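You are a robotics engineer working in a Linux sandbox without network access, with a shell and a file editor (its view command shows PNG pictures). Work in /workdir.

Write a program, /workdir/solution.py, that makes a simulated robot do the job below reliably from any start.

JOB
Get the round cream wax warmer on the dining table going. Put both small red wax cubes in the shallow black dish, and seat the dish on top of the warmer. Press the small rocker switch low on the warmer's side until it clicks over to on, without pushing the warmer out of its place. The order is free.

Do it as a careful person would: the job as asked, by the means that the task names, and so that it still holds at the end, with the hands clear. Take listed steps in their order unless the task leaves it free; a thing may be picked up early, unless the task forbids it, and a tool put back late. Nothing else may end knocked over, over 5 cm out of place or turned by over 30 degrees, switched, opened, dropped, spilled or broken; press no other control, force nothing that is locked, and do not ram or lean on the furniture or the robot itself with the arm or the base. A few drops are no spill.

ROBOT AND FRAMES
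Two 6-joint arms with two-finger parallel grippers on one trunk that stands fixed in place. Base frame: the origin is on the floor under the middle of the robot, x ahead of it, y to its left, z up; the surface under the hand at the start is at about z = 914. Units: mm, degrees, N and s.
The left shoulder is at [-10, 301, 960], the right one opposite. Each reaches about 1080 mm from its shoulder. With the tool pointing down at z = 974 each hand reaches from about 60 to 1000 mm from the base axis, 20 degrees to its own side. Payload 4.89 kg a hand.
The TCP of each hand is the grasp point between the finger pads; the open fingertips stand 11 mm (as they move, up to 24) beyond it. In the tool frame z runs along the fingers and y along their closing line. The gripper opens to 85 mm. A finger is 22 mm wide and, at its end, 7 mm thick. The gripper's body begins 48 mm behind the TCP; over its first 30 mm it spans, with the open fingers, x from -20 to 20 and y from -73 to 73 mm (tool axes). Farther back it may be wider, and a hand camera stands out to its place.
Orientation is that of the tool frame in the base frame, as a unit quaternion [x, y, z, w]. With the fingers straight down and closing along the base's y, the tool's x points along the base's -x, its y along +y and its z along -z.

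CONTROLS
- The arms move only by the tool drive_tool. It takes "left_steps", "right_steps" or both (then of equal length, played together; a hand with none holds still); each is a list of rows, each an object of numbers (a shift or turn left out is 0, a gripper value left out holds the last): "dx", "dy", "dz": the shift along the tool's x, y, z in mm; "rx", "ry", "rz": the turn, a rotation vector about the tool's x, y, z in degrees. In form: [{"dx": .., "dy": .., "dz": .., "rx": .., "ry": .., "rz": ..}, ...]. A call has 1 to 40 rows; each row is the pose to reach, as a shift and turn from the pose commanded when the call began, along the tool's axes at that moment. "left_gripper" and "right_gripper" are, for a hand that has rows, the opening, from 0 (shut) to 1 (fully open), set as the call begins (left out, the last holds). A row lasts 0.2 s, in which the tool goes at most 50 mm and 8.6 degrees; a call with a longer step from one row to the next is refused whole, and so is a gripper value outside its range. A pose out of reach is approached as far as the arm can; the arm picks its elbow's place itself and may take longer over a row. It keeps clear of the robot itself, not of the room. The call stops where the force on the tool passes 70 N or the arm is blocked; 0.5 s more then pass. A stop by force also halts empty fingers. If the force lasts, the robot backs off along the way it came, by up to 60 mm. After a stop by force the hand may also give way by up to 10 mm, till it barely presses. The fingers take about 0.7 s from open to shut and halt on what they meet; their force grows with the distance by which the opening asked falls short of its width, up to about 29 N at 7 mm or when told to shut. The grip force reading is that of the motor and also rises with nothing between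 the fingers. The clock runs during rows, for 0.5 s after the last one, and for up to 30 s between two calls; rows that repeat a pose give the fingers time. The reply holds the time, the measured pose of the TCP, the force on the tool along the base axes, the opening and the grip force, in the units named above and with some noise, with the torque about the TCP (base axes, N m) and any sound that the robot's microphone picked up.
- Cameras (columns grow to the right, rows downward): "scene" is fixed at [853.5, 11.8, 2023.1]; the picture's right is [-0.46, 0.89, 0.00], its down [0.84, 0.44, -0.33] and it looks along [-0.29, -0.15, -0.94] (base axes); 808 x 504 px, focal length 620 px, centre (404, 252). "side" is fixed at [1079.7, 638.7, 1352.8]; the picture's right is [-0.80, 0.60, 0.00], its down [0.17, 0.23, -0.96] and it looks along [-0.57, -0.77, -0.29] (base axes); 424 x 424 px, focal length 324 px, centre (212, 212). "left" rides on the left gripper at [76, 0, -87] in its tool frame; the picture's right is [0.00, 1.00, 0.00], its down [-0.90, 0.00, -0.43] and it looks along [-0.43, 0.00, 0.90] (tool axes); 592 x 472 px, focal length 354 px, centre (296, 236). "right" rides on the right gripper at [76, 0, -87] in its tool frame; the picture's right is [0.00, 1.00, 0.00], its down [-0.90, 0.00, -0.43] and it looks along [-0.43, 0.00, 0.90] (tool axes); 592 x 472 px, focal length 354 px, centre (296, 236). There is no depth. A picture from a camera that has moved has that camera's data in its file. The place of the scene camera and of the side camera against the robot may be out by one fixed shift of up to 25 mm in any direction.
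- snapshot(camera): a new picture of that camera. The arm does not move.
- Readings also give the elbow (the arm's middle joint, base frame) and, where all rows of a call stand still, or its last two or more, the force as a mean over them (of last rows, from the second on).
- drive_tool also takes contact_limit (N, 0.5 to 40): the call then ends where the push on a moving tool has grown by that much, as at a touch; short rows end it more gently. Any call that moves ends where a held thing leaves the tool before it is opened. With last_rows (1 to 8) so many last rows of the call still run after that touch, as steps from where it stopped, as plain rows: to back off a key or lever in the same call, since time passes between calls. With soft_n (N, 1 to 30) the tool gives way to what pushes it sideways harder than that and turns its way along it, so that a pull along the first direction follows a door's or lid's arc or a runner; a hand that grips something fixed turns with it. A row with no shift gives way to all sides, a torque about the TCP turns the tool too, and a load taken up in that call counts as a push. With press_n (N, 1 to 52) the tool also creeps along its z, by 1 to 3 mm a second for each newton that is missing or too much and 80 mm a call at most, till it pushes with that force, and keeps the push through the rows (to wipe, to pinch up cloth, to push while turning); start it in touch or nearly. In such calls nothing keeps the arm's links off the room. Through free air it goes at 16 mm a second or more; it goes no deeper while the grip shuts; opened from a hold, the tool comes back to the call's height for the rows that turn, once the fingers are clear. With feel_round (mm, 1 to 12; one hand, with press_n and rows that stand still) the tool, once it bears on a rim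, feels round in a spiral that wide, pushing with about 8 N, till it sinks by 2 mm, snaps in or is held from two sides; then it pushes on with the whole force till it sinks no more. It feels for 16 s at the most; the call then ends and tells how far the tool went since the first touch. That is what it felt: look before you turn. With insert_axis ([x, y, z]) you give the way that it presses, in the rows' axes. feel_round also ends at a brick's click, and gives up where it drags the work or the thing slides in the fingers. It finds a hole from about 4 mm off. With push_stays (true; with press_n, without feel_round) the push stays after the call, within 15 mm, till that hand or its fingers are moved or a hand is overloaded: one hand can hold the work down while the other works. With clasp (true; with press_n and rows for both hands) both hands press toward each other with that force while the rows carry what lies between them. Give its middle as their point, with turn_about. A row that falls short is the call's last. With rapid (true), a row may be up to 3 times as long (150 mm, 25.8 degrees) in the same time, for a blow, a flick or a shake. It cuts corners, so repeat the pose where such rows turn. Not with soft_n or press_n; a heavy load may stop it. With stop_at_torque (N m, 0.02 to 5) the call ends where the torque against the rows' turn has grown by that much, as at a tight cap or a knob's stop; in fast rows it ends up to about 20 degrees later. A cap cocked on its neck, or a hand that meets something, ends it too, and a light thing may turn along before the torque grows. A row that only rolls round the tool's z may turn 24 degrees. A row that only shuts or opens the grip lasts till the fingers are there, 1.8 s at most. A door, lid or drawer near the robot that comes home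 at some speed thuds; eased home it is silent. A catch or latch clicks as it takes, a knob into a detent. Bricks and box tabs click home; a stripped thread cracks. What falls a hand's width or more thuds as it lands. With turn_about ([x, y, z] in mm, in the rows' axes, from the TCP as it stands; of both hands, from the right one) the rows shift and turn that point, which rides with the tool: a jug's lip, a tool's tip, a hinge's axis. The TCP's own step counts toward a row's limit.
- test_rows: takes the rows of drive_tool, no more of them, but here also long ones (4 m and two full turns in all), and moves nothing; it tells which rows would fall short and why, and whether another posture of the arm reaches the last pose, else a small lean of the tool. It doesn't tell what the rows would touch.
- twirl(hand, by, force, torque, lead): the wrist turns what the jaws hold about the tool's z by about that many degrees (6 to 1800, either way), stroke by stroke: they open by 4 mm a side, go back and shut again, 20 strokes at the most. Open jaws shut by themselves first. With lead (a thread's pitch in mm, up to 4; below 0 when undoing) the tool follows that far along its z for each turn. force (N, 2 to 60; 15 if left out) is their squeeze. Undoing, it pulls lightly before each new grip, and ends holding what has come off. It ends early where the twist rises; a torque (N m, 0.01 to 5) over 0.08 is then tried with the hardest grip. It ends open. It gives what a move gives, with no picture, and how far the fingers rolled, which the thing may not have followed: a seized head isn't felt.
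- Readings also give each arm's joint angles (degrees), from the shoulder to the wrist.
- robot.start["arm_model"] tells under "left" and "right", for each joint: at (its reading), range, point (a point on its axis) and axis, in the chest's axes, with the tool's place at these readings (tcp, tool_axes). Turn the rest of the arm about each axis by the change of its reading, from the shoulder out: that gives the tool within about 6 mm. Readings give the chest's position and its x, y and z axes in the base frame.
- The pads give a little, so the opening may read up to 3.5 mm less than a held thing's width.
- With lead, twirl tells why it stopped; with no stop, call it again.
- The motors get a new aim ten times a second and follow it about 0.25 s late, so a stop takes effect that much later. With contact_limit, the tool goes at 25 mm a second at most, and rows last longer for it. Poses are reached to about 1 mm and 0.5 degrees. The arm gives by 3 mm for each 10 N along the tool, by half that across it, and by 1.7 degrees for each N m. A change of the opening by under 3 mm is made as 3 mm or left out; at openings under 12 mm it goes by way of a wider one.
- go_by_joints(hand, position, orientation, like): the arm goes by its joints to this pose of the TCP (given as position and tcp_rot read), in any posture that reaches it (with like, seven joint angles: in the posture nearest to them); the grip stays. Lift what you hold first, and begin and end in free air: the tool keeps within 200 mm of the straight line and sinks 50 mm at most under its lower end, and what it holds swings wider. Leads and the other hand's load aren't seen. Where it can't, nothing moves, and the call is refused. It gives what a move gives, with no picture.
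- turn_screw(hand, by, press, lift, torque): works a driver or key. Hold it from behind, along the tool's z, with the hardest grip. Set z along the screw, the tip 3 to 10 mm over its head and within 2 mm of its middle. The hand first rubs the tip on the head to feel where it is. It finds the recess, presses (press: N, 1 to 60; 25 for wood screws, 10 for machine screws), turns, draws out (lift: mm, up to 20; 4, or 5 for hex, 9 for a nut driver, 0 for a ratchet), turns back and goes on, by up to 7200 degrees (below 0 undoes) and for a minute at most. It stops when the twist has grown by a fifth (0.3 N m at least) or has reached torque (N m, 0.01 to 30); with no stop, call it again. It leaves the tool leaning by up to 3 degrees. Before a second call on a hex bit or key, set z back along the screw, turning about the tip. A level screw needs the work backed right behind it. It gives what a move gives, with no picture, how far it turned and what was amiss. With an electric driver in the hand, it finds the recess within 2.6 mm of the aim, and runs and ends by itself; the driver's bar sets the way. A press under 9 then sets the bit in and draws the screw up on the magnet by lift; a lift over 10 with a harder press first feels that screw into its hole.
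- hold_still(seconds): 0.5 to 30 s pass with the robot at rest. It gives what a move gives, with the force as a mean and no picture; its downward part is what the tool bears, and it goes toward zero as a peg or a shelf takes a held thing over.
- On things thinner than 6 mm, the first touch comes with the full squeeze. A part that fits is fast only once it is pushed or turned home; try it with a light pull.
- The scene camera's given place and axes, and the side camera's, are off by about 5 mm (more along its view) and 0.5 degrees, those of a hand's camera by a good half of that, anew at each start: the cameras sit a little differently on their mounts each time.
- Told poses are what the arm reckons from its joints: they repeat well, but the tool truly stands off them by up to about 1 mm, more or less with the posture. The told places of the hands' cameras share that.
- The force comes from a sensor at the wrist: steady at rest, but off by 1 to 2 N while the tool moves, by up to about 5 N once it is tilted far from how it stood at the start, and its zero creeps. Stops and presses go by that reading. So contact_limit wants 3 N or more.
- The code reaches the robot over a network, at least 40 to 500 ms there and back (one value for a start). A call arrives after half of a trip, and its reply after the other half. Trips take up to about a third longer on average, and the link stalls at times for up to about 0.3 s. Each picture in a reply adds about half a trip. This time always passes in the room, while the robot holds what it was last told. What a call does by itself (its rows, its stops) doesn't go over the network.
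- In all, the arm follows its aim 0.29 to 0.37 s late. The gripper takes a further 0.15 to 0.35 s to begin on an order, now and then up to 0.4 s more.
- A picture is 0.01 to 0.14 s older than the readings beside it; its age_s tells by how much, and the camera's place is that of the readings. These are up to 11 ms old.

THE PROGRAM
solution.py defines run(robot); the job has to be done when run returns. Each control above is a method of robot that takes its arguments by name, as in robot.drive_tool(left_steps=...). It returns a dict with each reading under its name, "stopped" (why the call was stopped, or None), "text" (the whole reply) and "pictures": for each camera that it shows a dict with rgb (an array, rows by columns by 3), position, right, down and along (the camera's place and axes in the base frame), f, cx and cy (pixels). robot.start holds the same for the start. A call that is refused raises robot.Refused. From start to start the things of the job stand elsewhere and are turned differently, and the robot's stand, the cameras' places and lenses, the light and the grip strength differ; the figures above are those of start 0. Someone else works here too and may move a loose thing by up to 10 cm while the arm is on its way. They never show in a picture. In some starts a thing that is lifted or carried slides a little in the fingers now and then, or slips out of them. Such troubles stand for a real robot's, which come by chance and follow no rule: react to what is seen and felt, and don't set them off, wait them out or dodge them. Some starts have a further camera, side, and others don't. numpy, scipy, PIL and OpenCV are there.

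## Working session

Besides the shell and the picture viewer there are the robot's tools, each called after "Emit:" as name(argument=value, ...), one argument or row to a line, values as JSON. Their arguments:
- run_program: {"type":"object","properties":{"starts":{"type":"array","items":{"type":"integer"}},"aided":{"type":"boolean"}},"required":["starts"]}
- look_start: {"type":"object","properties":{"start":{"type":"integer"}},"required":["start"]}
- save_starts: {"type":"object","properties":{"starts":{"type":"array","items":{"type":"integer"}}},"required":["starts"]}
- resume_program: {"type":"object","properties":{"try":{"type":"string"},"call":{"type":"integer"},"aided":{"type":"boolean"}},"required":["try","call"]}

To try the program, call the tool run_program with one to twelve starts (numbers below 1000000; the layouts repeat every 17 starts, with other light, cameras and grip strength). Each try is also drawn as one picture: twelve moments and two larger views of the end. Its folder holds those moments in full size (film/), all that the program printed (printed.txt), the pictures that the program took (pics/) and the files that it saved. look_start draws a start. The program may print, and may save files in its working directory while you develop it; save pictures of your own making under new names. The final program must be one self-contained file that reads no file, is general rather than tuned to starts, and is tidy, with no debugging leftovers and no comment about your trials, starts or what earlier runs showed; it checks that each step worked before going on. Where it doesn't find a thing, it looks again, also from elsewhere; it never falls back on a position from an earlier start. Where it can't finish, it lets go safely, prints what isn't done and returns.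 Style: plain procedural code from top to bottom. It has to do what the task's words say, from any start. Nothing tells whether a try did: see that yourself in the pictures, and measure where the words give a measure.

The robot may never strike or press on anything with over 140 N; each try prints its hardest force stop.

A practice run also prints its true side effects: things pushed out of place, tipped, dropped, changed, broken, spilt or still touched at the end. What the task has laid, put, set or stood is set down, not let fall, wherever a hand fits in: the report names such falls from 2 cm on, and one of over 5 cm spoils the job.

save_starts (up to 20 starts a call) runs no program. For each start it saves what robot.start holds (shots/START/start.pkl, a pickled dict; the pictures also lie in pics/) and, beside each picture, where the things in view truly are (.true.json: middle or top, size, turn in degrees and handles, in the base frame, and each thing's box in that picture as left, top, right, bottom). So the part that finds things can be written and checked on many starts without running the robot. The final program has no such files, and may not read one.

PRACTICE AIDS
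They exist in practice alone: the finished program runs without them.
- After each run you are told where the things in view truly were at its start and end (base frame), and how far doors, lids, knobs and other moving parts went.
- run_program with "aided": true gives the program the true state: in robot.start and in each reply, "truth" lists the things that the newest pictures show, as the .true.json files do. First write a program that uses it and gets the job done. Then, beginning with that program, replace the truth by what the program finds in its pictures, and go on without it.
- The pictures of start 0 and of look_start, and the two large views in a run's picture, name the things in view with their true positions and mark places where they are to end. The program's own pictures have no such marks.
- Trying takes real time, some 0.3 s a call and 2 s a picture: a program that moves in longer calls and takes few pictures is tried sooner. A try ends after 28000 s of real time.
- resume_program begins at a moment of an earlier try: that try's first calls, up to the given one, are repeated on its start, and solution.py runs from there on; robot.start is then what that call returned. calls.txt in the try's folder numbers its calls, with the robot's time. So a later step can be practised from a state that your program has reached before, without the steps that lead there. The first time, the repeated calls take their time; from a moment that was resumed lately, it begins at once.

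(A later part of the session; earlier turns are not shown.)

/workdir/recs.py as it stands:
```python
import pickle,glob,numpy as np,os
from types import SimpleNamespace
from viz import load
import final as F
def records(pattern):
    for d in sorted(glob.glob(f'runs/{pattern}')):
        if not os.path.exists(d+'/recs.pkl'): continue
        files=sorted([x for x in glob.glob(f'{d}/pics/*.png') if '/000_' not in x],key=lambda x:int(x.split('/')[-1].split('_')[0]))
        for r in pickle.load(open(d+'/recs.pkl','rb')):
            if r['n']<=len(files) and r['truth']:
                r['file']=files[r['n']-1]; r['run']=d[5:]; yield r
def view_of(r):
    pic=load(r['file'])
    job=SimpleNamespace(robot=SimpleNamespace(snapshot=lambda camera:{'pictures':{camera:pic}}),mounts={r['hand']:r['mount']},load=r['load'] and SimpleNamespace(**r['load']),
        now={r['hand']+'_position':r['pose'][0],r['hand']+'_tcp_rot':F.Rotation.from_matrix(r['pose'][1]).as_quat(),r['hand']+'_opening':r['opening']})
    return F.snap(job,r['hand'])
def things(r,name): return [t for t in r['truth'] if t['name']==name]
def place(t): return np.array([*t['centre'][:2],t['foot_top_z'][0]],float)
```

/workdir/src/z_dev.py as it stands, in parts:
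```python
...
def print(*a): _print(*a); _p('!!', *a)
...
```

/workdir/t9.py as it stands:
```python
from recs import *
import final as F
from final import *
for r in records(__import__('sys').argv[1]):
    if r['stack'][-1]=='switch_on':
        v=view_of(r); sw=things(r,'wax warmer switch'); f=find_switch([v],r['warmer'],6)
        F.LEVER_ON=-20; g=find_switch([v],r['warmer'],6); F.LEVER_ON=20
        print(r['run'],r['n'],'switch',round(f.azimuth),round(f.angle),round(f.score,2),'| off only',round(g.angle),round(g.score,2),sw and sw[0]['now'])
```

Emit:
run_program(
  starts=[17,18,19,20,21,22,23,24,25,26,27,28],
  aided=true,
)

```text
start 17: the program ran to its end; ended at 169 s after 76 calls; force stops 0; side effects: none; picture: runs/015_start17/film.png
truly, at the start (base frame, mm): wax cube middle [640.0, 131.0, 923.0], turned 80.0 degrees; wax dish middle [431.0, 189.0, 924.0], turned 132.0 degrees; wax cube middle [664.0, 54.0, 923.0], turned 126.0 degrees; wax warmer middle [850.0, -430.0, 1022.0], turned -170.0 degrees; wax warmer switch middle [789.0, -408.0, 1005.0], turned to -0.0 degrees (shut 0.0, open 40.0)
truly, at the end (base frame, mm): wax cube middle [858.0, -419.0, 1080.0], turned -120.0 degrees; wax dish middle [851.0, -431.0, 1077.0], turned -48.0 degrees; wax cube middle [841.0, -446.0, 1080.0], turned -30.0 degrees; wax warmer middle [850.0, -431.0, 1022.0], turned -170.0 degrees; wax warmer switch middle [789.0, -409.0, 1009.0], turned to 40.0 degrees (shut 0.0, open 40.0); pocket change tin lid middle [843.0, -425.0, 973.0], turned to -0.0 degrees (shut 0.0, open 108.0); pocket change tin middle [842.0, -425.0, 941.0], turned 90.0 degrees; wax warmer plug middle [770.0, -588.0, 1000.0], turned 180.0 degrees; wax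 warmer cord middle [837.0, -539.0, 960.0]
truly, parts that move: wax warmer switch turns from 0 (shut) to 40 (open) degrees: -0 at the start, -0 to 40 on the way, 40 at the end; pocket change tin lid turns from 0 (shut) to 108 (open) degrees: -0 at the start, -0 to -0 on the way, -0 at the end
Done: the dish sits on the warmer with both cubes in it, and the warmer is on.

start 18: the program ran to its end; ended at 136 s after 73 calls; force stops 0; side effects: none; picture: runs/015_start18/film.png
truly, at the start (base frame, mm): wax cube middle [507.0, 155.0, 923.0], turned -41.0 degrees; wax dish middle [716.0, -201.0, 924.0], turned -143.0 degrees; wax cube middle [635.0, -92.0, 923.0], turned 137.0 degrees; wax warmer middle [900.0, -480.0, 1022.0], turned -170.0 degrees; wax warmer switch middle [839.0, -458.0, 1005.0], turned to -0.0 degrees (shut 0.0, open 40.0)
truly, at the end (base frame, mm): wax cube middle [891.0, -493.0, 1080.0], turned 143.0 degrees; wax dish middle [900.0, -479.0, 1077.0], turned 75.0 degrees; wax cube middle [911.0, -466.0, 1080.0], turned 53.0 degrees; wax warmer middle [902.0, -482.0, 1022.0], turned -171.0 degrees; wax warmer switch middle [841.0, -458.0, 1009.0], turned to 40.0 degrees (shut 0.0, open 40.0); pocket change tin lid middle [893.0, -475.0, 973.0], turned to -0.0 degrees (shut 0.0, open 108.0); pocket change tin middle [891.0, -475.0, 941.0], turned 90.0 degrees; wax warmer plug middle [820.0, -638.0, 1000.0], turned -180.0 degrees; wax warmer cord middle [887.0, -589.0, 960.0]; pillar candle middle [1055.0, -200.0, 959.0], turned 90.0 degrees
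truly, parts that move: wax warmer switch turns from 0 (shut) to 40 (open) degrees: -0 at the start, -0 to 40 on the way, 40 at the end; pocket change tin lid turns from 0 (shut) to 108 (open) degrees: -0 at the start, -0 to -0 on the way, -0 at the end
Done: the dish sits on the warmer with both cubes in it, and the warmer is on.

start 19: the program ran to its end; ended at 147 s after 73 calls; force stops 0; side effects: none; picture: runs/015_start19/film.png
truly, at the start (base frame, mm): wax cube middle [821.0, 150.0, 923.0], turned -89.0 degrees; wax dish middle [677.0, -116.0, 924.0], turned 91.0 degrees; wax cube middle [762.0, -42.0, 923.0], turned -69.0 degrees; wax warmer middle [950.0, -480.0, 1022.0], turned -170.0 degrees; wax warmer switch middle [889.0, -458.0, 1005.0], turned to -0.0 degrees (shut 0.0, open 40.0)
truly, at the end (base frame, mm): wax cube middle [961.0, -466.0, 1080.0], turned -35.0 degrees; wax dish middle [950.0, -479.0, 1077.0], turned 131.0 degrees; wax cube middle [945.0, -494.0, 1080.0], turned -19.0 degrees; wax warmer middle [950.0, -481.0, 1022.0], turned -171.0 degrees; wax warmer switch middle [889.0, -458.0, 1009.0], turned to 40.0 degrees (shut 0.0, open 40.0); pocket change tin lid middle [943.0, -475.0, 973.0], turned to -0.0 degrees (shut 0.0, open 108.0); pocket change tin middle [941.0, -475.0, 941.0], turned 90.0 degrees; wax warmer plug middle [870.0, -638.0, 1000.0], turned 180.0 degrees; wax warmer cord middle [937.0, -588.0, 960.0]
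truly, parts that move: wax warmer switch turns from 0 (shut) to 40 (open) degrees: -0 at the start, -0 to 40 on the way, 40 at the end; pocket change tin lid turns from 0 (shut) to 108 (open) degrees: -0 at the start, -0 to -0 on the way, -0 at the end
Done: the dish sits on the warmer with both cubes in it, and the warmer is on.

start 20: the program ran to its end; ended at 146 s after 74 calls; force stops 0; side effects: none; picture: runs/015_start20/film.png
truly, at the start (base frame, mm): wax cube middle [600.0, -112.0, 923.0], turned -10.0 degrees; wax dish middle [435.0, -33.0, 924.0], turned 154.0 degrees; wax cube middle [713.0, -324.0, 923.0], turned -14.0 degrees; wax warmer middle [850.0, -430.0, 1022.0], turned -170.0 degrees
truly, at the end (base frame, mm): wax cube middle [841.0, -447.0, 1080.0], turned -122.0 degrees; wax dish middle [848.0, -433.0, 1077.0], turned -12.0 degrees; wax cube middle [858.0, -422.0, 1080.0], turned -124.0 degrees; wax warmer middle [851.0, -430.0, 1022.0], turned -170.0 degrees; wax warmer switch middle [790.0, -408.0, 1009.0], turned to 40.0 degrees (shut 0.0, open 40.0); pocket change tin lid middle [844.0, -425.0, 973.0], turned to -0.0 degrees (shut 0.0, open 108.0); pocket change tin middle [842.0, -425.0, 941.0], turned 90.0 degrees; wax warmer plug middle [770.0, -588.0, 1000.0], turned -180.0 degrees; wax warmer cord middle [837.0, -538.0, 960.0]; pillar candle middle [1050.0, -343.0, 959.0], turned 90.0 degrees
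truly, parts that move: pocket change tin lid turns from 0 (shut) to 108 (open) degrees: -0 at the start, -0 to -0 on the way, -0 at the end; wax warmer switch turns from 0 (shut) to 40 (open) degrees: -0 at the start, -0 to 40 on the way, 40 at the end
Done: the dish sits on the warmer with both cubes in it, and the warmer is on.

start 21: the program ran to its end; ended at 184 s after 86 calls; force stops 0; side effects: none; picture: runs/015_start21/film.png
truly, at the start (base frame, mm): wax cube middle [812.0, 272.0, 923.0], turned -153.0 degrees; wax dish middle [785.0, 157.0, 924.0], turned -103.0 degrees; wax cube middle [626.0, -11.0, 923.0], turned -145.0 degrees; wax warmer middle [900.0, -430.0, 1022.0], turned -170.0 degrees; wax warmer switch middle [839.0, -408.0, 1005.0], turned to -0.0 degrees (shut 0.0, open 40.0)
truly, at the end (base frame, mm): wax cube middle [886.0, -448.0, 1080.0], turned 51.0 degrees; wax dish middle [898.0, -432.0, 1077.0], turned 169.0 degrees; wax cube middle [905.0, -421.0, 1080.0], turned 142.0 degrees; wax warmer middle [901.0, -431.0, 1022.0], turned -171.0 degrees; wax warmer switch middle [839.0, -408.0, 1009.0], turned to 39.9 degrees (shut 0.0, open 40.0); pocket change tin lid middle [893.0, -425.0, 973.0], turned to -0.0 degrees (shut 0.0, open 108.0); pocket change tin middle [892.0, -425.0, 941.0], turned 90.0 degrees; wax warmer plug middle [820.0, -588.0, 1000.0], turned 180.0 degrees; wax warmer cord middle [887.0, -538.0, 960.0]
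truly, parts that move: wax warmer switch turns from 0 (shut) to 40 (open) degrees: -0 at the start, -0 to 39.9 on the way, 39.9 at the end; pocket change tin lid turns from 0 (shut) to 108 (open) degrees: -0 at the start, -0 to -0 on the way, -0 at the end
Done: the dish sits on the warmer with both cubes in it, and the warmer is on.

start 22: the program ran to its end; ended at 191 s after 89 calls; force stops 0; side effects: none; picture: runs/015_start22/film.png
truly, at the start (base frame, mm): wax cube middle [740.0, -89.0, 923.0], turned -169.0 degrees; wax dish middle [691.0, 24.0, 924.0], turned 85.0 degrees; wax cube middle [980.0, 121.0, 923.0], turned 148.0 degrees; wax warmer middle [950.0, -430.0, 1022.0], turned -170.0 degrees
truly, at the end (base frame, mm): wax cube middle [956.0, -415.0, 1080.0], turned 86.0 degrees; wax dish middle [953.0, -430.0, 1077.0], turned -38.0 degrees; wax cube middle [948.0, -447.0, 1080.0], turned 72.0 degrees; wax warmer middle [951.0, -431.0, 1022.0], turned -170.0 degrees; wax warmer switch middle [889.0, -408.0, 1009.0], turned to 40.0 degrees (shut 0.0, open 40.0); pocket change tin lid middle [944.0, -425.0, 973.0], turned to -0.0 degrees (shut 0.0, open 108.0); pocket change tin middle [942.0, -425.0, 941.0], turned 90.0 degrees; wax warmer plug middle [870.0, -588.0, 1000.0], turned -180.0 degrees; wax warmer cord middle [937.0, -538.0, 960.0]
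truly, parts that move: pocket change tin lid turns from 0 (shut) to 108 (open) degrees: -0 at the start, -0 to -0 on the way, -0 at the end; wax warmer switch turns from 0 (shut) to 40 (open) degrees: -0 at the start, -0 to 40 on the way, 40 at the end
Done: the dish sits on the warmer with both cubes in it, and the warmer is on.

start 23: the program ran to its end; ended at 160 s after 73 calls; force stops 0; side effects: none; picture: runs/015_start23/film.png
truly, at the start (base frame, mm): wax cube middle [640.0, -99.0, 923.0], turned 152.0 degrees; wax dish middle [703.0, -200.0, 924.0], turned 113.0 degrees; wax cube middle [752.0, 142.0, 923.0], turned 25.0 degrees; wax warmer middle [900.0, -480.0, 1022.0], turned -170.0 degrees; wax warmer switch middle [839.0, -458.0, 1005.0], turned to -0.0 degrees (shut 0.0, open 40.0)
truly, at the end (base frame, mm): wax cube middle [907.0, -463.0, 1080.0], turned 70.0 degrees; wax dish middle [901.0, -478.0, 1077.0], turned -12.0 degrees; wax cube middle [895.0, -493.0, 1080.0], turned -109.0 degrees; wax warmer middle [900.0, -480.0, 1022.0], turned -170.0 degrees; wax warmer switch middle [839.0, -458.0, 1009.0], turned to 40.0 degrees (shut 0.0, open 40.0); pocket change tin lid middle [893.0, -475.0, 973.0], turned to -0.0 degrees (shut 0.0, open 108.0); pocket change tin middle [892.0, -475.0, 941.0], turned 90.0 degrees; wax warmer plug middle [820.0, -638.0, 1000.0], turned -180.0 degrees; wax warmer cord middle [887.0, -588.0, 960.0]
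truly, parts that move: wax warmer switch turns from 0 (shut) to 40 (open) degrees: -0 at the start, -0 to 40 on the way, 40 at the end; pocket change tin lid turns from 0 (shut) to 108 (open) degrees: -0 at the start, -0 to -0 on the way, -0 at the end
Done: the dish sits on the warmer with both cubes in it, and the warmer is on.

start 24: the program ran to its end; ended at 210 s after 87 calls; force stops 0; side effects: none; picture: runs/015_start24/film.png
truly, at the start (base frame, mm): wax cube middle [608.0, 103.0, 923.0], turned -110.0 degrees; wax dish middle [535.0, -229.0, 924.0], turned 1.0 degrees; wax cube middle [885.0, 67.0, 923.0], turned -86.0 degrees; wax warmer middle [900.0, -430.0, 1022.0], turned -170.0 degrees
truly, at the end (base frame, mm): wax cube middle [904.0, -413.0, 1080.0], turned -163.0 degrees; wax dish middle [901.0, -429.0, 1077.0], turned -86.0 degrees; wax cube middle [910.0, -444.0, 1080.0], turned -161.0 degrees; wax warmer middle [901.0, -430.0, 1022.0], turned -170.0 degrees; wax warmer switch middle [840.0, -408.0, 1009.0], turned to 40.0 degrees (shut 0.0, open 40.0); pocket change tin lid middle [893.0, -425.0, 973.0], turned to -0.0 degrees (shut 0.0, open 108.0); pocket change tin middle [891.0, -425.0, 941.0], turned 90.0 degrees; wax warmer plug middle [820.0, -588.0, 1000.0], turned -180.0 degrees; wax warmer cord middle [887.0, -538.0, 960.0]
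truly, parts that move: pocket change tin lid turns from 0 (shut) to 108 (open) degrees: -0 at the start, -0 to -0 on the way, -0 at the end; wax warmer switch turns from 0 (shut) to 40 (open) degrees: -0 at the start, -0 to 40 on the way, 40 at the end
Setback: the dish slipped out of the fingers
Done: the dish sits on the warmer with both cubes in it, and the warmer is on.

start 25: the program ran to its end; ended at 159 s after 78 calls; force stops 0; side effects: none; picture: runs/015_start25/film.png
truly, at the start (base frame, mm): wax cube middle [754.0, 163.0, 923.0], turned 82.0 degrees; wax dish middle [460.0, 105.0, 924.0], turned 69.0 degrees; wax cube middle [657.0, 63.0, 923.0], turned 62.0 degrees; wax warmer middle [900.0, -480.0, 1022.0], turned -170.0 degrees; wax warmer switch middle [839.0, -458.0, 1005.0], turned to -0.0 degrees (shut 0.0, open 40.0)
truly, at the end (base frame, mm): wax cube middle [893.0, -494.0, 1080.0], turned -21.0 degrees; wax dish middle [901.0, -479.0, 1077.0], turned -84.0 degrees; wax cube middle [905.0, -465.0, 1080.0], turned -20.0 degrees; wax warmer middle [901.0, -481.0, 1022.0], turned -170.0 degrees; wax warmer switch middle [839.0, -458.0, 1009.0], turned to 40.0 degrees (shut 0.0, open 40.0); pocket change tin lid middle [894.0, -475.0, 973.0], turned to -0.0 degrees (shut 0.0, open 108.0); pocket change tin middle [892.0, -475.0, 941.0], turned 90.0 degrees; wax warmer plug middle [820.0, -638.0, 1000.0], turned -180.0 degrees; wax warmer cord middle [887.0, -588.0, 960.0]
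truly, parts that move: wax warmer switch turns from 0 (shut) to 40 (open) degrees: -0 at the start, -0 to 40 on the way, 40 at the end; pocket change tin lid turns from 0 (shut) to 108 (open) degrees: -0 at the start, -0 to -0 on the way, -0 at the end
Done: the dish sits on the warmer with both cubes in it, and the warmer is on.

start 26: the program ran to its end; ended at 150 s after 73 calls; force stops 0; side effects: none; picture: runs/015_start26/film.png
truly, at the start (base frame, mm): wax cube middle [691.0, -133.0, 923.0], turned 10.0 degrees; wax dish middle [529.0, -78.0, 924.0], turned 53.0 degrees; wax cube middle [827.0, 253.0, 923.0], turned -124.0 degrees; wax warmer middle [850.0, -480.0, 1022.0], turned -170.0 degrees; wax warmer switch middle [789.0, -458.0, 1005.0], turned to -0.0 degrees (shut 0.0, open 40.0)
truly, at the end (base frame, mm): wax cube middle [858.0, -464.0, 1080.0], turned -108.0 degrees; wax dish middle [852.0, -478.0, 1077.0], turned -85.0 degrees; wax cube middle [849.0, -494.0, 1080.0], turned 162.0 degrees; wax warmer middle [851.0, -481.0, 1022.0], turned -170.0 degrees; wax warmer switch middle [790.0, -458.0, 1009.0], turned to 40.0 degrees (shut 0.0, open 40.0); pocket change tin lid middle [843.0, -475.0, 973.0], turned to -0.0 degrees (shut 0.0, open 108.0); pocket change tin middle [842.0, -475.0, 941.0], turned 90.0 degrees; wax warmer plug middle [770.0, -638.0, 1000.0], turned 180.0 degrees; wax warmer cord middle [837.0, -588.0, 960.0]
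truly, parts that move: wax warmer switch turns from 0 (shut) to 40 (open) degrees: -0 at the start, -0 to 40 on the way, 40 at the end; pocket change tin lid turns from 0 (shut) to 108 (open) degrees: -0 at the start, -0 to -0 on the way, -0 at the end
Done: the dish sits on the warmer with both cubes in it, and the warmer is on.

start 27: the program ran to its end; ended at 212 s after 87 calls; force stops 0; side effects: none; picture: runs/015_start27/film.png
truly, at the start (base frame, mm): wax cube middle [764.0, 119.0, 923.0], turned -12.0 degrees; wax dish middle [798.0, -263.0, 924.0], turned -144.0 degrees; wax cube middle [917.0, 37.0, 923.0], turned -107.0 degrees; wax warmer middle [950.0, -430.0, 1022.0], turned -170.0 degrees; wax warmer switch middle [889.0, -408.0, 1005.0], turned to -0.0 degrees (shut 0.0, open 40.0)
truly, at the end (base frame, mm): wax cube middle [946.0, -444.0, 1080.0], turned -104.0 degrees; wax dish middle [949.0, -428.0, 1077.0], turned 98.0 degrees; wax cube middle [954.0, -412.0, 1080.0], turned 167.0 degrees; wax warmer middle [951.0, -430.0, 1022.0], turned -170.0 degrees; wax warmer switch middle [890.0, -408.0, 1009.0], turned to 40.0 degrees (shut 0.0, open 40.0); pocket change tin lid middle [944.0, -425.0, 973.0], turned to -0.0 degrees (shut 0.0, open 108.0); pocket change tin middle [942.0, -425.0, 941.0], turned 90.0 degrees; wax warmer plug middle [870.0, -588.0, 1000.0], turned -180.0 degrees; wax warmer cord middle [937.0, -537.0, 960.0]; pillar candle middle [1150.0, -262.0, 959.0], turned 90.0 degrees
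truly, parts that move: wax warmer switch turns from 0 (shut) to 40 (open) degrees: -0 at the start, -0 to 40 on the way, 40 at the end; pocket change tin lid turns from 0 (shut) to 108 (open) degrees: -0 at the start, -0 to -0 on the way, -0 at the end
Done: the dish sits on the warmer with both cubes in it, and the warmer is on.

start 28: the program ran to its end; ended at 139 s after 71 calls; force stops 0; side effects: none; picture: runs/015_start28/film.png
truly, at the start (base frame, mm): wax cube middle [601.0, -46.0, 923.0], turned 34.0 degrees; wax dish middle [619.0, -218.0, 924.0], turned -150.0 degrees; wax cube middle [761.0, -23.0, 923.0], turned -52.0 degrees; wax warmer middle [900.0, -480.0, 1022.0], turned -170.0 degrees
truly, at the end (base frame, mm): wax cube middle [890.0, -492.0, 1080.0], turned 60.0 degrees; wax dish middle [899.0, -480.0, 1077.0], turned -120.0 degrees; wax cube middle [906.0, -464.0, 1080.0], turned -29.0 degrees; wax warmer middle [900.0, -480.0, 1022.0], turned -170.0 degrees; wax warmer switch middle [839.0, -458.0, 1009.0], turned to 40.0 degrees (shut 0.0, open 40.0); pocket change tin lid middle [893.0, -475.0, 973.0], turned to -0.0 degrees (shut 0.0, open 108.0); pocket change tin middle [892.0, -475.0, 941.0], turned 90.0 degrees; wax warmer plug middle [820.0, -638.0, 1000.0], turned -180.0 degrees; wax warmer cord middle [887.0, -588.0, 960.0]; pillar candle middle [1100.0, -302.0, 959.0], turned 90.0 degrees
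truly, parts that move: pocket change tin lid turns from 0 (shut) to 108 (open) degrees: -0 at the start, -0 to -0 on the way, -0 at the end; wax warmer switch turns from 0 (shut) to 40 (open) degrees: -0 at the start, -0 to 40 on the way, 40 at the end
Done: the dish sits on the warmer with both cubes in it, and the warmer is on.
```

```bash
cd /workdir && for s in 17 20 21 22 24 27; do echo == $s; grep -E "^ *>|^!!" runs/015_start$s/log.txt | grep -vE "lower|release|>grip|park" | tr -d ' ' | tr '\n' ' '; echo; done; python t6.py '015*'; python t9.py '015*'; grep -n -B12 -A6 "slipped" runs/015_start24/log.txt | cut -c1-200
```

```text
== 17
>locate_warmer >locate_dish >locate_cube >take_cube >put_in_dish >follow_dish >locate_dish >locate_cube >take_cube >put_in_dish >follow_dish >locate_dish >take_dish >follow_dish >seat_dish >locate_dish >switch_on >locate_switch !!Done:thedishsitsonthewarmerwithbothcubesinit,andthewarmerison. 
== 20
>locate_warmer >locate_dish >locate_cube >take_cube >put_in_dish >follow_dish >locate_dish >locate_cube >take_cube >put_in_dish >follow_dish >locate_dish >take_dish >follow_dish >seat_dish >locate_dish >switch_on >locate_switch !!Done:thedishsitsonthewarmerwithbothcubesinit,andthewarmerison. 
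== 21
>locate_warmer >locate_dish >take_dish >follow_dish >set_aside >locate_dish >locate_cube >take_cube >put_in_dish >follow_dish >locate_dish >locate_cube >take_cube >put_in_dish >follow_dish >locate_dish >take_dish >follow_dish >seat_dish >locate_dish >switch_on >locate_switch !!Done:thedishsitsonthewarmerwithbothcubesinit,andthewarmerison. 
== 22
>locate_warmer >locate_dish >locate_cube >take_cube >put_in_dish >follow_dish >locate_dish >locate_cube >take_cube >set_aside >locate_dish >locate_cube >take_cube >put_in_dish >follow_dish >locate_dish >take_dish >follow_dish >seat_dish >locate_dish >switch_on >locate_switch !!Done:thedishsitsonthewarmerwithbothcubesinit,andthewarmerison. 
== 24
>locate_warmer >locate_dish >locate_cube >take_cube >put_in_dish >follow_dish >locate_dish >locate_cube >take_cube >put_in_dish >follow_dish >locate_dish >take_dish >follow_dish !!Setback:thedishslippedoutofthefingers >let_go >locate_warmer >locate_dish >take_dish >follow_dish >seat_dish >locate_dish >switch_on >locate_switch !!Done:thedishsitsonthewarmerwithbothcubesinit,andthewarmerison. 
== 27
>locate_warmer >locate_dish >locate_cube >take_cube >set_aside >locate_dish >locate_cube >take_cube >put_in_dish >follow_dish >locate_dish >locate_cube >take_cube >put_in_dish >follow_dish >locate_dish >take_dish >follow_dish >seat_dish >locate_dish >switch_on >locate_switch !!Done:thedishsitsonthewarmerwithbothcubesinit,andthewarmerison. 
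015_start22 18 follow cubes true 2 found [(array([677.4,  19.9, 918. ]), np.float64(0.62))]
015_start24 14 follow cubes true 2 found [(array([ 519.8, -230.8,  918. ]), np.float64(0.62))]
015_start26 14 follow cubes true 2 found [(array([515.9, -83.8, 918. ]), np.float64(0.61))]
015_start27 18 follow cubes true 2 found [(array([ 782., -266.,  918.]), np.float64(0.61))]
look 40 err mean 1.3 max 2.6 score min 0.71 mean 0.81 far max 0.64
cubescore look 39 err mean 0.9 max 2.3 score min 0.64 mean 0.86 far max 0.00
follow+cube 24 err mean 1.8 max 4.6 score min 0.74 mean 0.83 far max 0.62
cubescore follow+cube 12 err mean 0.6 max 1.6 score min 0.71 mean 0.90 far max 0.00
follow 14 err mean 0.9 max 1.8 score min 0.82 mean 0.87 far max 0.63
cubescore follow 18 err mean 1.4 max 9.7 score min 0.50 mean 0.59 far max 0.00
lookW 12 err mean 1.4 max 2.6 score min 0.79 mean 0.85 far max 0.68
cubescore lookW 24 err mean 1.2 max 3.1 score min 0.63 mean 0.81 far max 0.00
015_start17 22 switch 160 20 0.5 | off only 4 0.47 40.0
015_start18 22 switch 159 20 0.7 | off only -2 0.56 40.0
015_start19 21 switch 159 20 0.76 | off only 10 0.65 40.0
015_start20 22 switch 160 20 0.76 | off only 4 0.64 40.0
015_start21 24 switch 159 20 0.72 | off only 16 0.7 39.9
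015_start22 25 switch 160 20 0.74 | off only 10 0.6 40.0
015_start23 22 switch 159 20 0.61 | off only 7 0.58 40.0
015_start24 26 switch 161 20 0.62 | off only 1 0.53 40.0
015_start25 23 switch 160 20 0.6 | off only 10 0.57 40.0
015_start26 21 switch 161 20 0.68 | off only 16 0.66 40.0
015_start27 25 switch 161 20 0.79 | off only 13 0.71 40.0
015_start28 21 switch 160 20 0.66 | off only 13 0.59 40.0
131-     find_cubes -> [<place=[ 521.6 -228.4  914. ] yaw=15.00 score=0.66>] (0.25s)
132-   follow_dish -> True (0.50s)
133-   cheapest -> [right, [ 533.9 -273.6  944.2    0.     0.    13. ]] (0.00s)
134-  #46 t=112.8 R n=3 at [ 534.3 -279.5  968.7] F [0.5 0.5 0.4] op 18.0   
135-  #47 t=115.9 R n=10 at [ 534.1 -272.9  944.3] F [0.2 0.7 0. ] op 18.0 c  
136-  #48 PIC 15 right
137-   find_dish -> [ 534.3 -228.4  914. ] (0.01s)
138-  >grip
139-    #49 t=118.7 R n=2 at [ 534.  -272.9  944.4] F [-0.3  0.3  0.1] op 4.0   
140-       truth: cube [520, -231, 927] z[918, 936] y-76; dish [536, -228, 924] z[914, 935] y0; cube [552, -224, 927] z[918, 936] y-76
141-    #50 t=120.6 R n=4 at [ 534.  -273.1  975.4] F [-0.2  0.3 -0.6] op 0.0  stopped in row 4 (right hand): the held thing left the tool; the commanded pose is now the 
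142-       truth: cube [520, -227, 927] z[918, 936] y-77; dish [535, -231, 924] z[914, 934] y-1; cube [552, -222, 927] z[918, 936] y-76
143:!! Setback: the dish slipped out of the fingers
144->let_go
145-  #51 t=122.9 R n=6 at [ 533.5 -279.9 1004.5] F [ 0.2  0.4 -0.4] op 0.0 c  
146->locate_warmer
147-  >park
148-    #52 t=126.6 R n=13 at [ 370.3 -399.2 1254. ] F [ 0.6  0.4 -0.2] op 85.2   
149-  #53 PIC 16 scene
```

View /workdir/runs/015_start27/film.png

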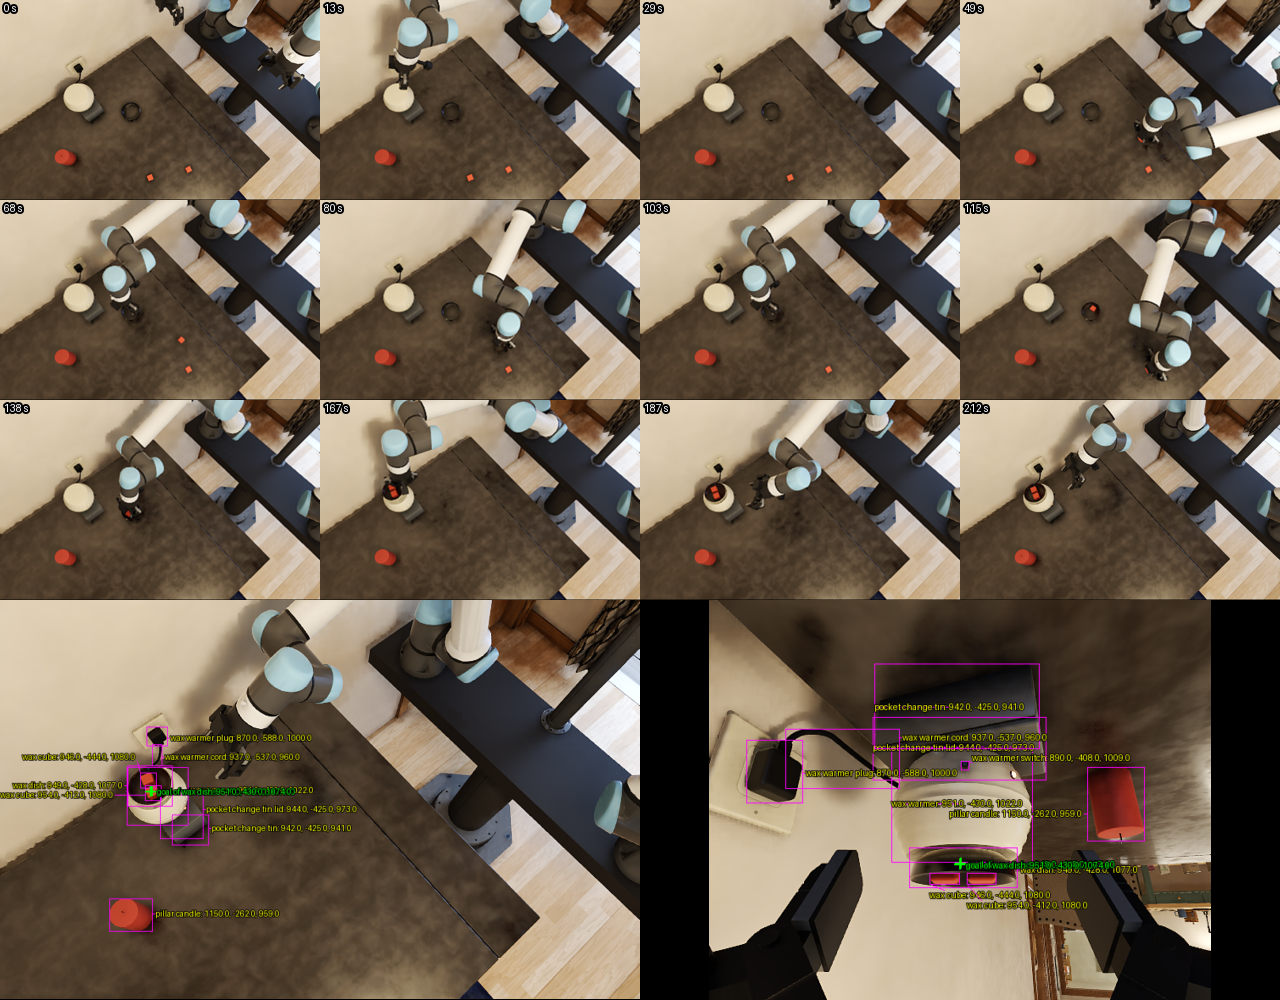

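```bash
cd /workdir && cat > t10.py <<'EOF'
import glob,re,sys
for d in sorted(glob.glob('runs/'+sys.argv[1])):
    try: L=open(d+'/log.txt').read().split('\n')
    except: continue
    for i,l in enumerate(L):
        if '>grip' in l:
            blk=L[i+1:i+12]
            calls=[b for b in blk if re.match(r' *#\d+ t=',b)]
            if len(calls)<2: continue
            op=float(re.search(r'op ([\d.]+)',calls[0]).group(1))
            if op>15: continue
            tr=[re.search(r'dish \[[^;]*z\[(\d+), (\d+)\]',b) for b in L[i+1:i+5]]
            print(d[5:],op,[ (int(t.group(1)),int(t.group(2))-int(t.group(1))) for t in tr if t],re.search(r'F \[.*?\] op [\d.]+',calls[1]).group(0), 'SLIP' if any('slipped' in b for b in blk) else '')
EOF
python t10.py '01[345]*' | grep -v 014_start12
```

```text
013_start0 2.7 [(912, 30), (945, 30)] F [-0.6  0.7 -1.9] op 2.7 
013_start2 6.8 [(914, 22), (946, 22)] F [-0.4 -0.2 -1.6] op 6.8 
013_start3 5.2 [(914, 21), (914, 20)] F [-0.1  0.2 -0.3] op 0.0 SLIP
013_start3 3.6 [(913, 25), (945, 25)] F [-0.1 -0.5 -1.2] op 3.6 SLIP
013_start3 7.2 [(913, 24), (946, 24)] F [-0.4 -0.9 -1.1] op 7.2 
013_start4 4.0 [(913, 25), (945, 25)] F [ 0.2 -0.2 -0.7] op 4.0 
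013_start4 5.6 [(913, 24), (946, 24)] F [-0.4  0.1 -1.7] op 5.6 
013_start5 4.0 [(913, 25), (946, 25)] F [ 0.   0.6 -1. ] op 4.0 
014_start10 6.4 [(914, 22), (946, 23)] F [-0.7  0.3 -1. ] op 6.4 
014_start11 3.2 [(913, 25), (945, 27)] F [ 0.6  0.7 -0.8] op 3.2 
014_start13 6.4 [(914, 21), (945, 22)] F [ 0.3  0.2 -1.7] op 6.4 
014_start14 3.4 [(913, 25), (946, 25)] F [-0.1  0.4 -0.5] op 3.4 
014_start14 6.8 [(913, 24), (946, 24)] F [-0.3  0.1 -1.2] op 6.8 
014_start15 6.9 [(914, 22), (946, 22)] F [ 0.7 -0.3 -0.2] op 6.9 
014_start16 6.5 [(912, 29), (944, 31)] F [-1.   0.5  0.7] op 6.5 
014_start16 4.8 [(1066, 27), (1099, 27)] F [-0.1  0.6 -0.8] op 4.8 
014_start6 5.6 [(914, 21), (944, 21)] F [ 0.2 -0.9 -1.3] op 5.6 
014_start7 6.0 [(913, 24), (946, 23)] F [ 0.4  0.7 -0.8] op 6.0 
014_start8 6.1 [(912, 29), (945, 28)] F [ 0.2 -0.3 -2.1] op 6.1 
014_start8 6.1 [(1066, 27), (1099, 28)] F [-0.3  1.  -1.3] op 6.1 
014_start8 7.2 [(1067, 22), (1098, 24)] F [-0.6  1.5 -1.2] op 7.2 
014_start9 4.8 [(914, 21), (943, 23)] F [-0.5  0.7 -0.3] op 4.4 
015_start17 3.1 [(913, 24), (945, 24)] F [-1.1  0.8 -1.8] op 3.1 
015_start18 7.5 [(914, 21), (944, 23)] F [ 0.3  0.8 -1.4] op 7.2 
015_start19 2.7 [(913, 25), (946, 25)] F [ 0.1  1.1 -1.4] op 2.7 
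015_start20 4.0 [(914, 21), (945, 22)] F [-0.1  0.2 -1.6] op 4.0 
015_start21 4.4 [(914, 21), (946, 21)] F [ 0.3  0.7 -1.3] op 4.4 
015_start21 3.9 [(914, 22), (945, 23)] F [-0.4 -0.1 -0.9] op 3.9 
015_start22 6.1 [(914, 21), (946, 21)] F [ 0.4 -0.8 -1.1] op 6.1 
015_start23 4.0 [(914, 21), (944, 22)] F [ 0.1  1.  -1.1] op 3.5 
015_start24 4.0 [(914, 21), (914, 20)] F [-0.2  0.3 -0.6] op 0.0 SLIP
015_start24 6.8 [(913, 24), (945, 24)] F [-0.1  0.5 -1. ] op 6.8 
015_start25 6.1 [(914, 21), (945, 21)] F [-0.3  0.3 -1.9] op 6.1 
015_start26 4.4 [(914, 21), (946, 22)] F [ 0.  -0.7 -2.1] op 4.4 
015_start27 6.7 [(914, 21), (942, 24)] F [-0.1  0.1 -1.2] op 6.3 
015_start28 3.2 [(914, 23), (946, 23)] F [ 0.6  1.4 -2.1] op 3.2 
```

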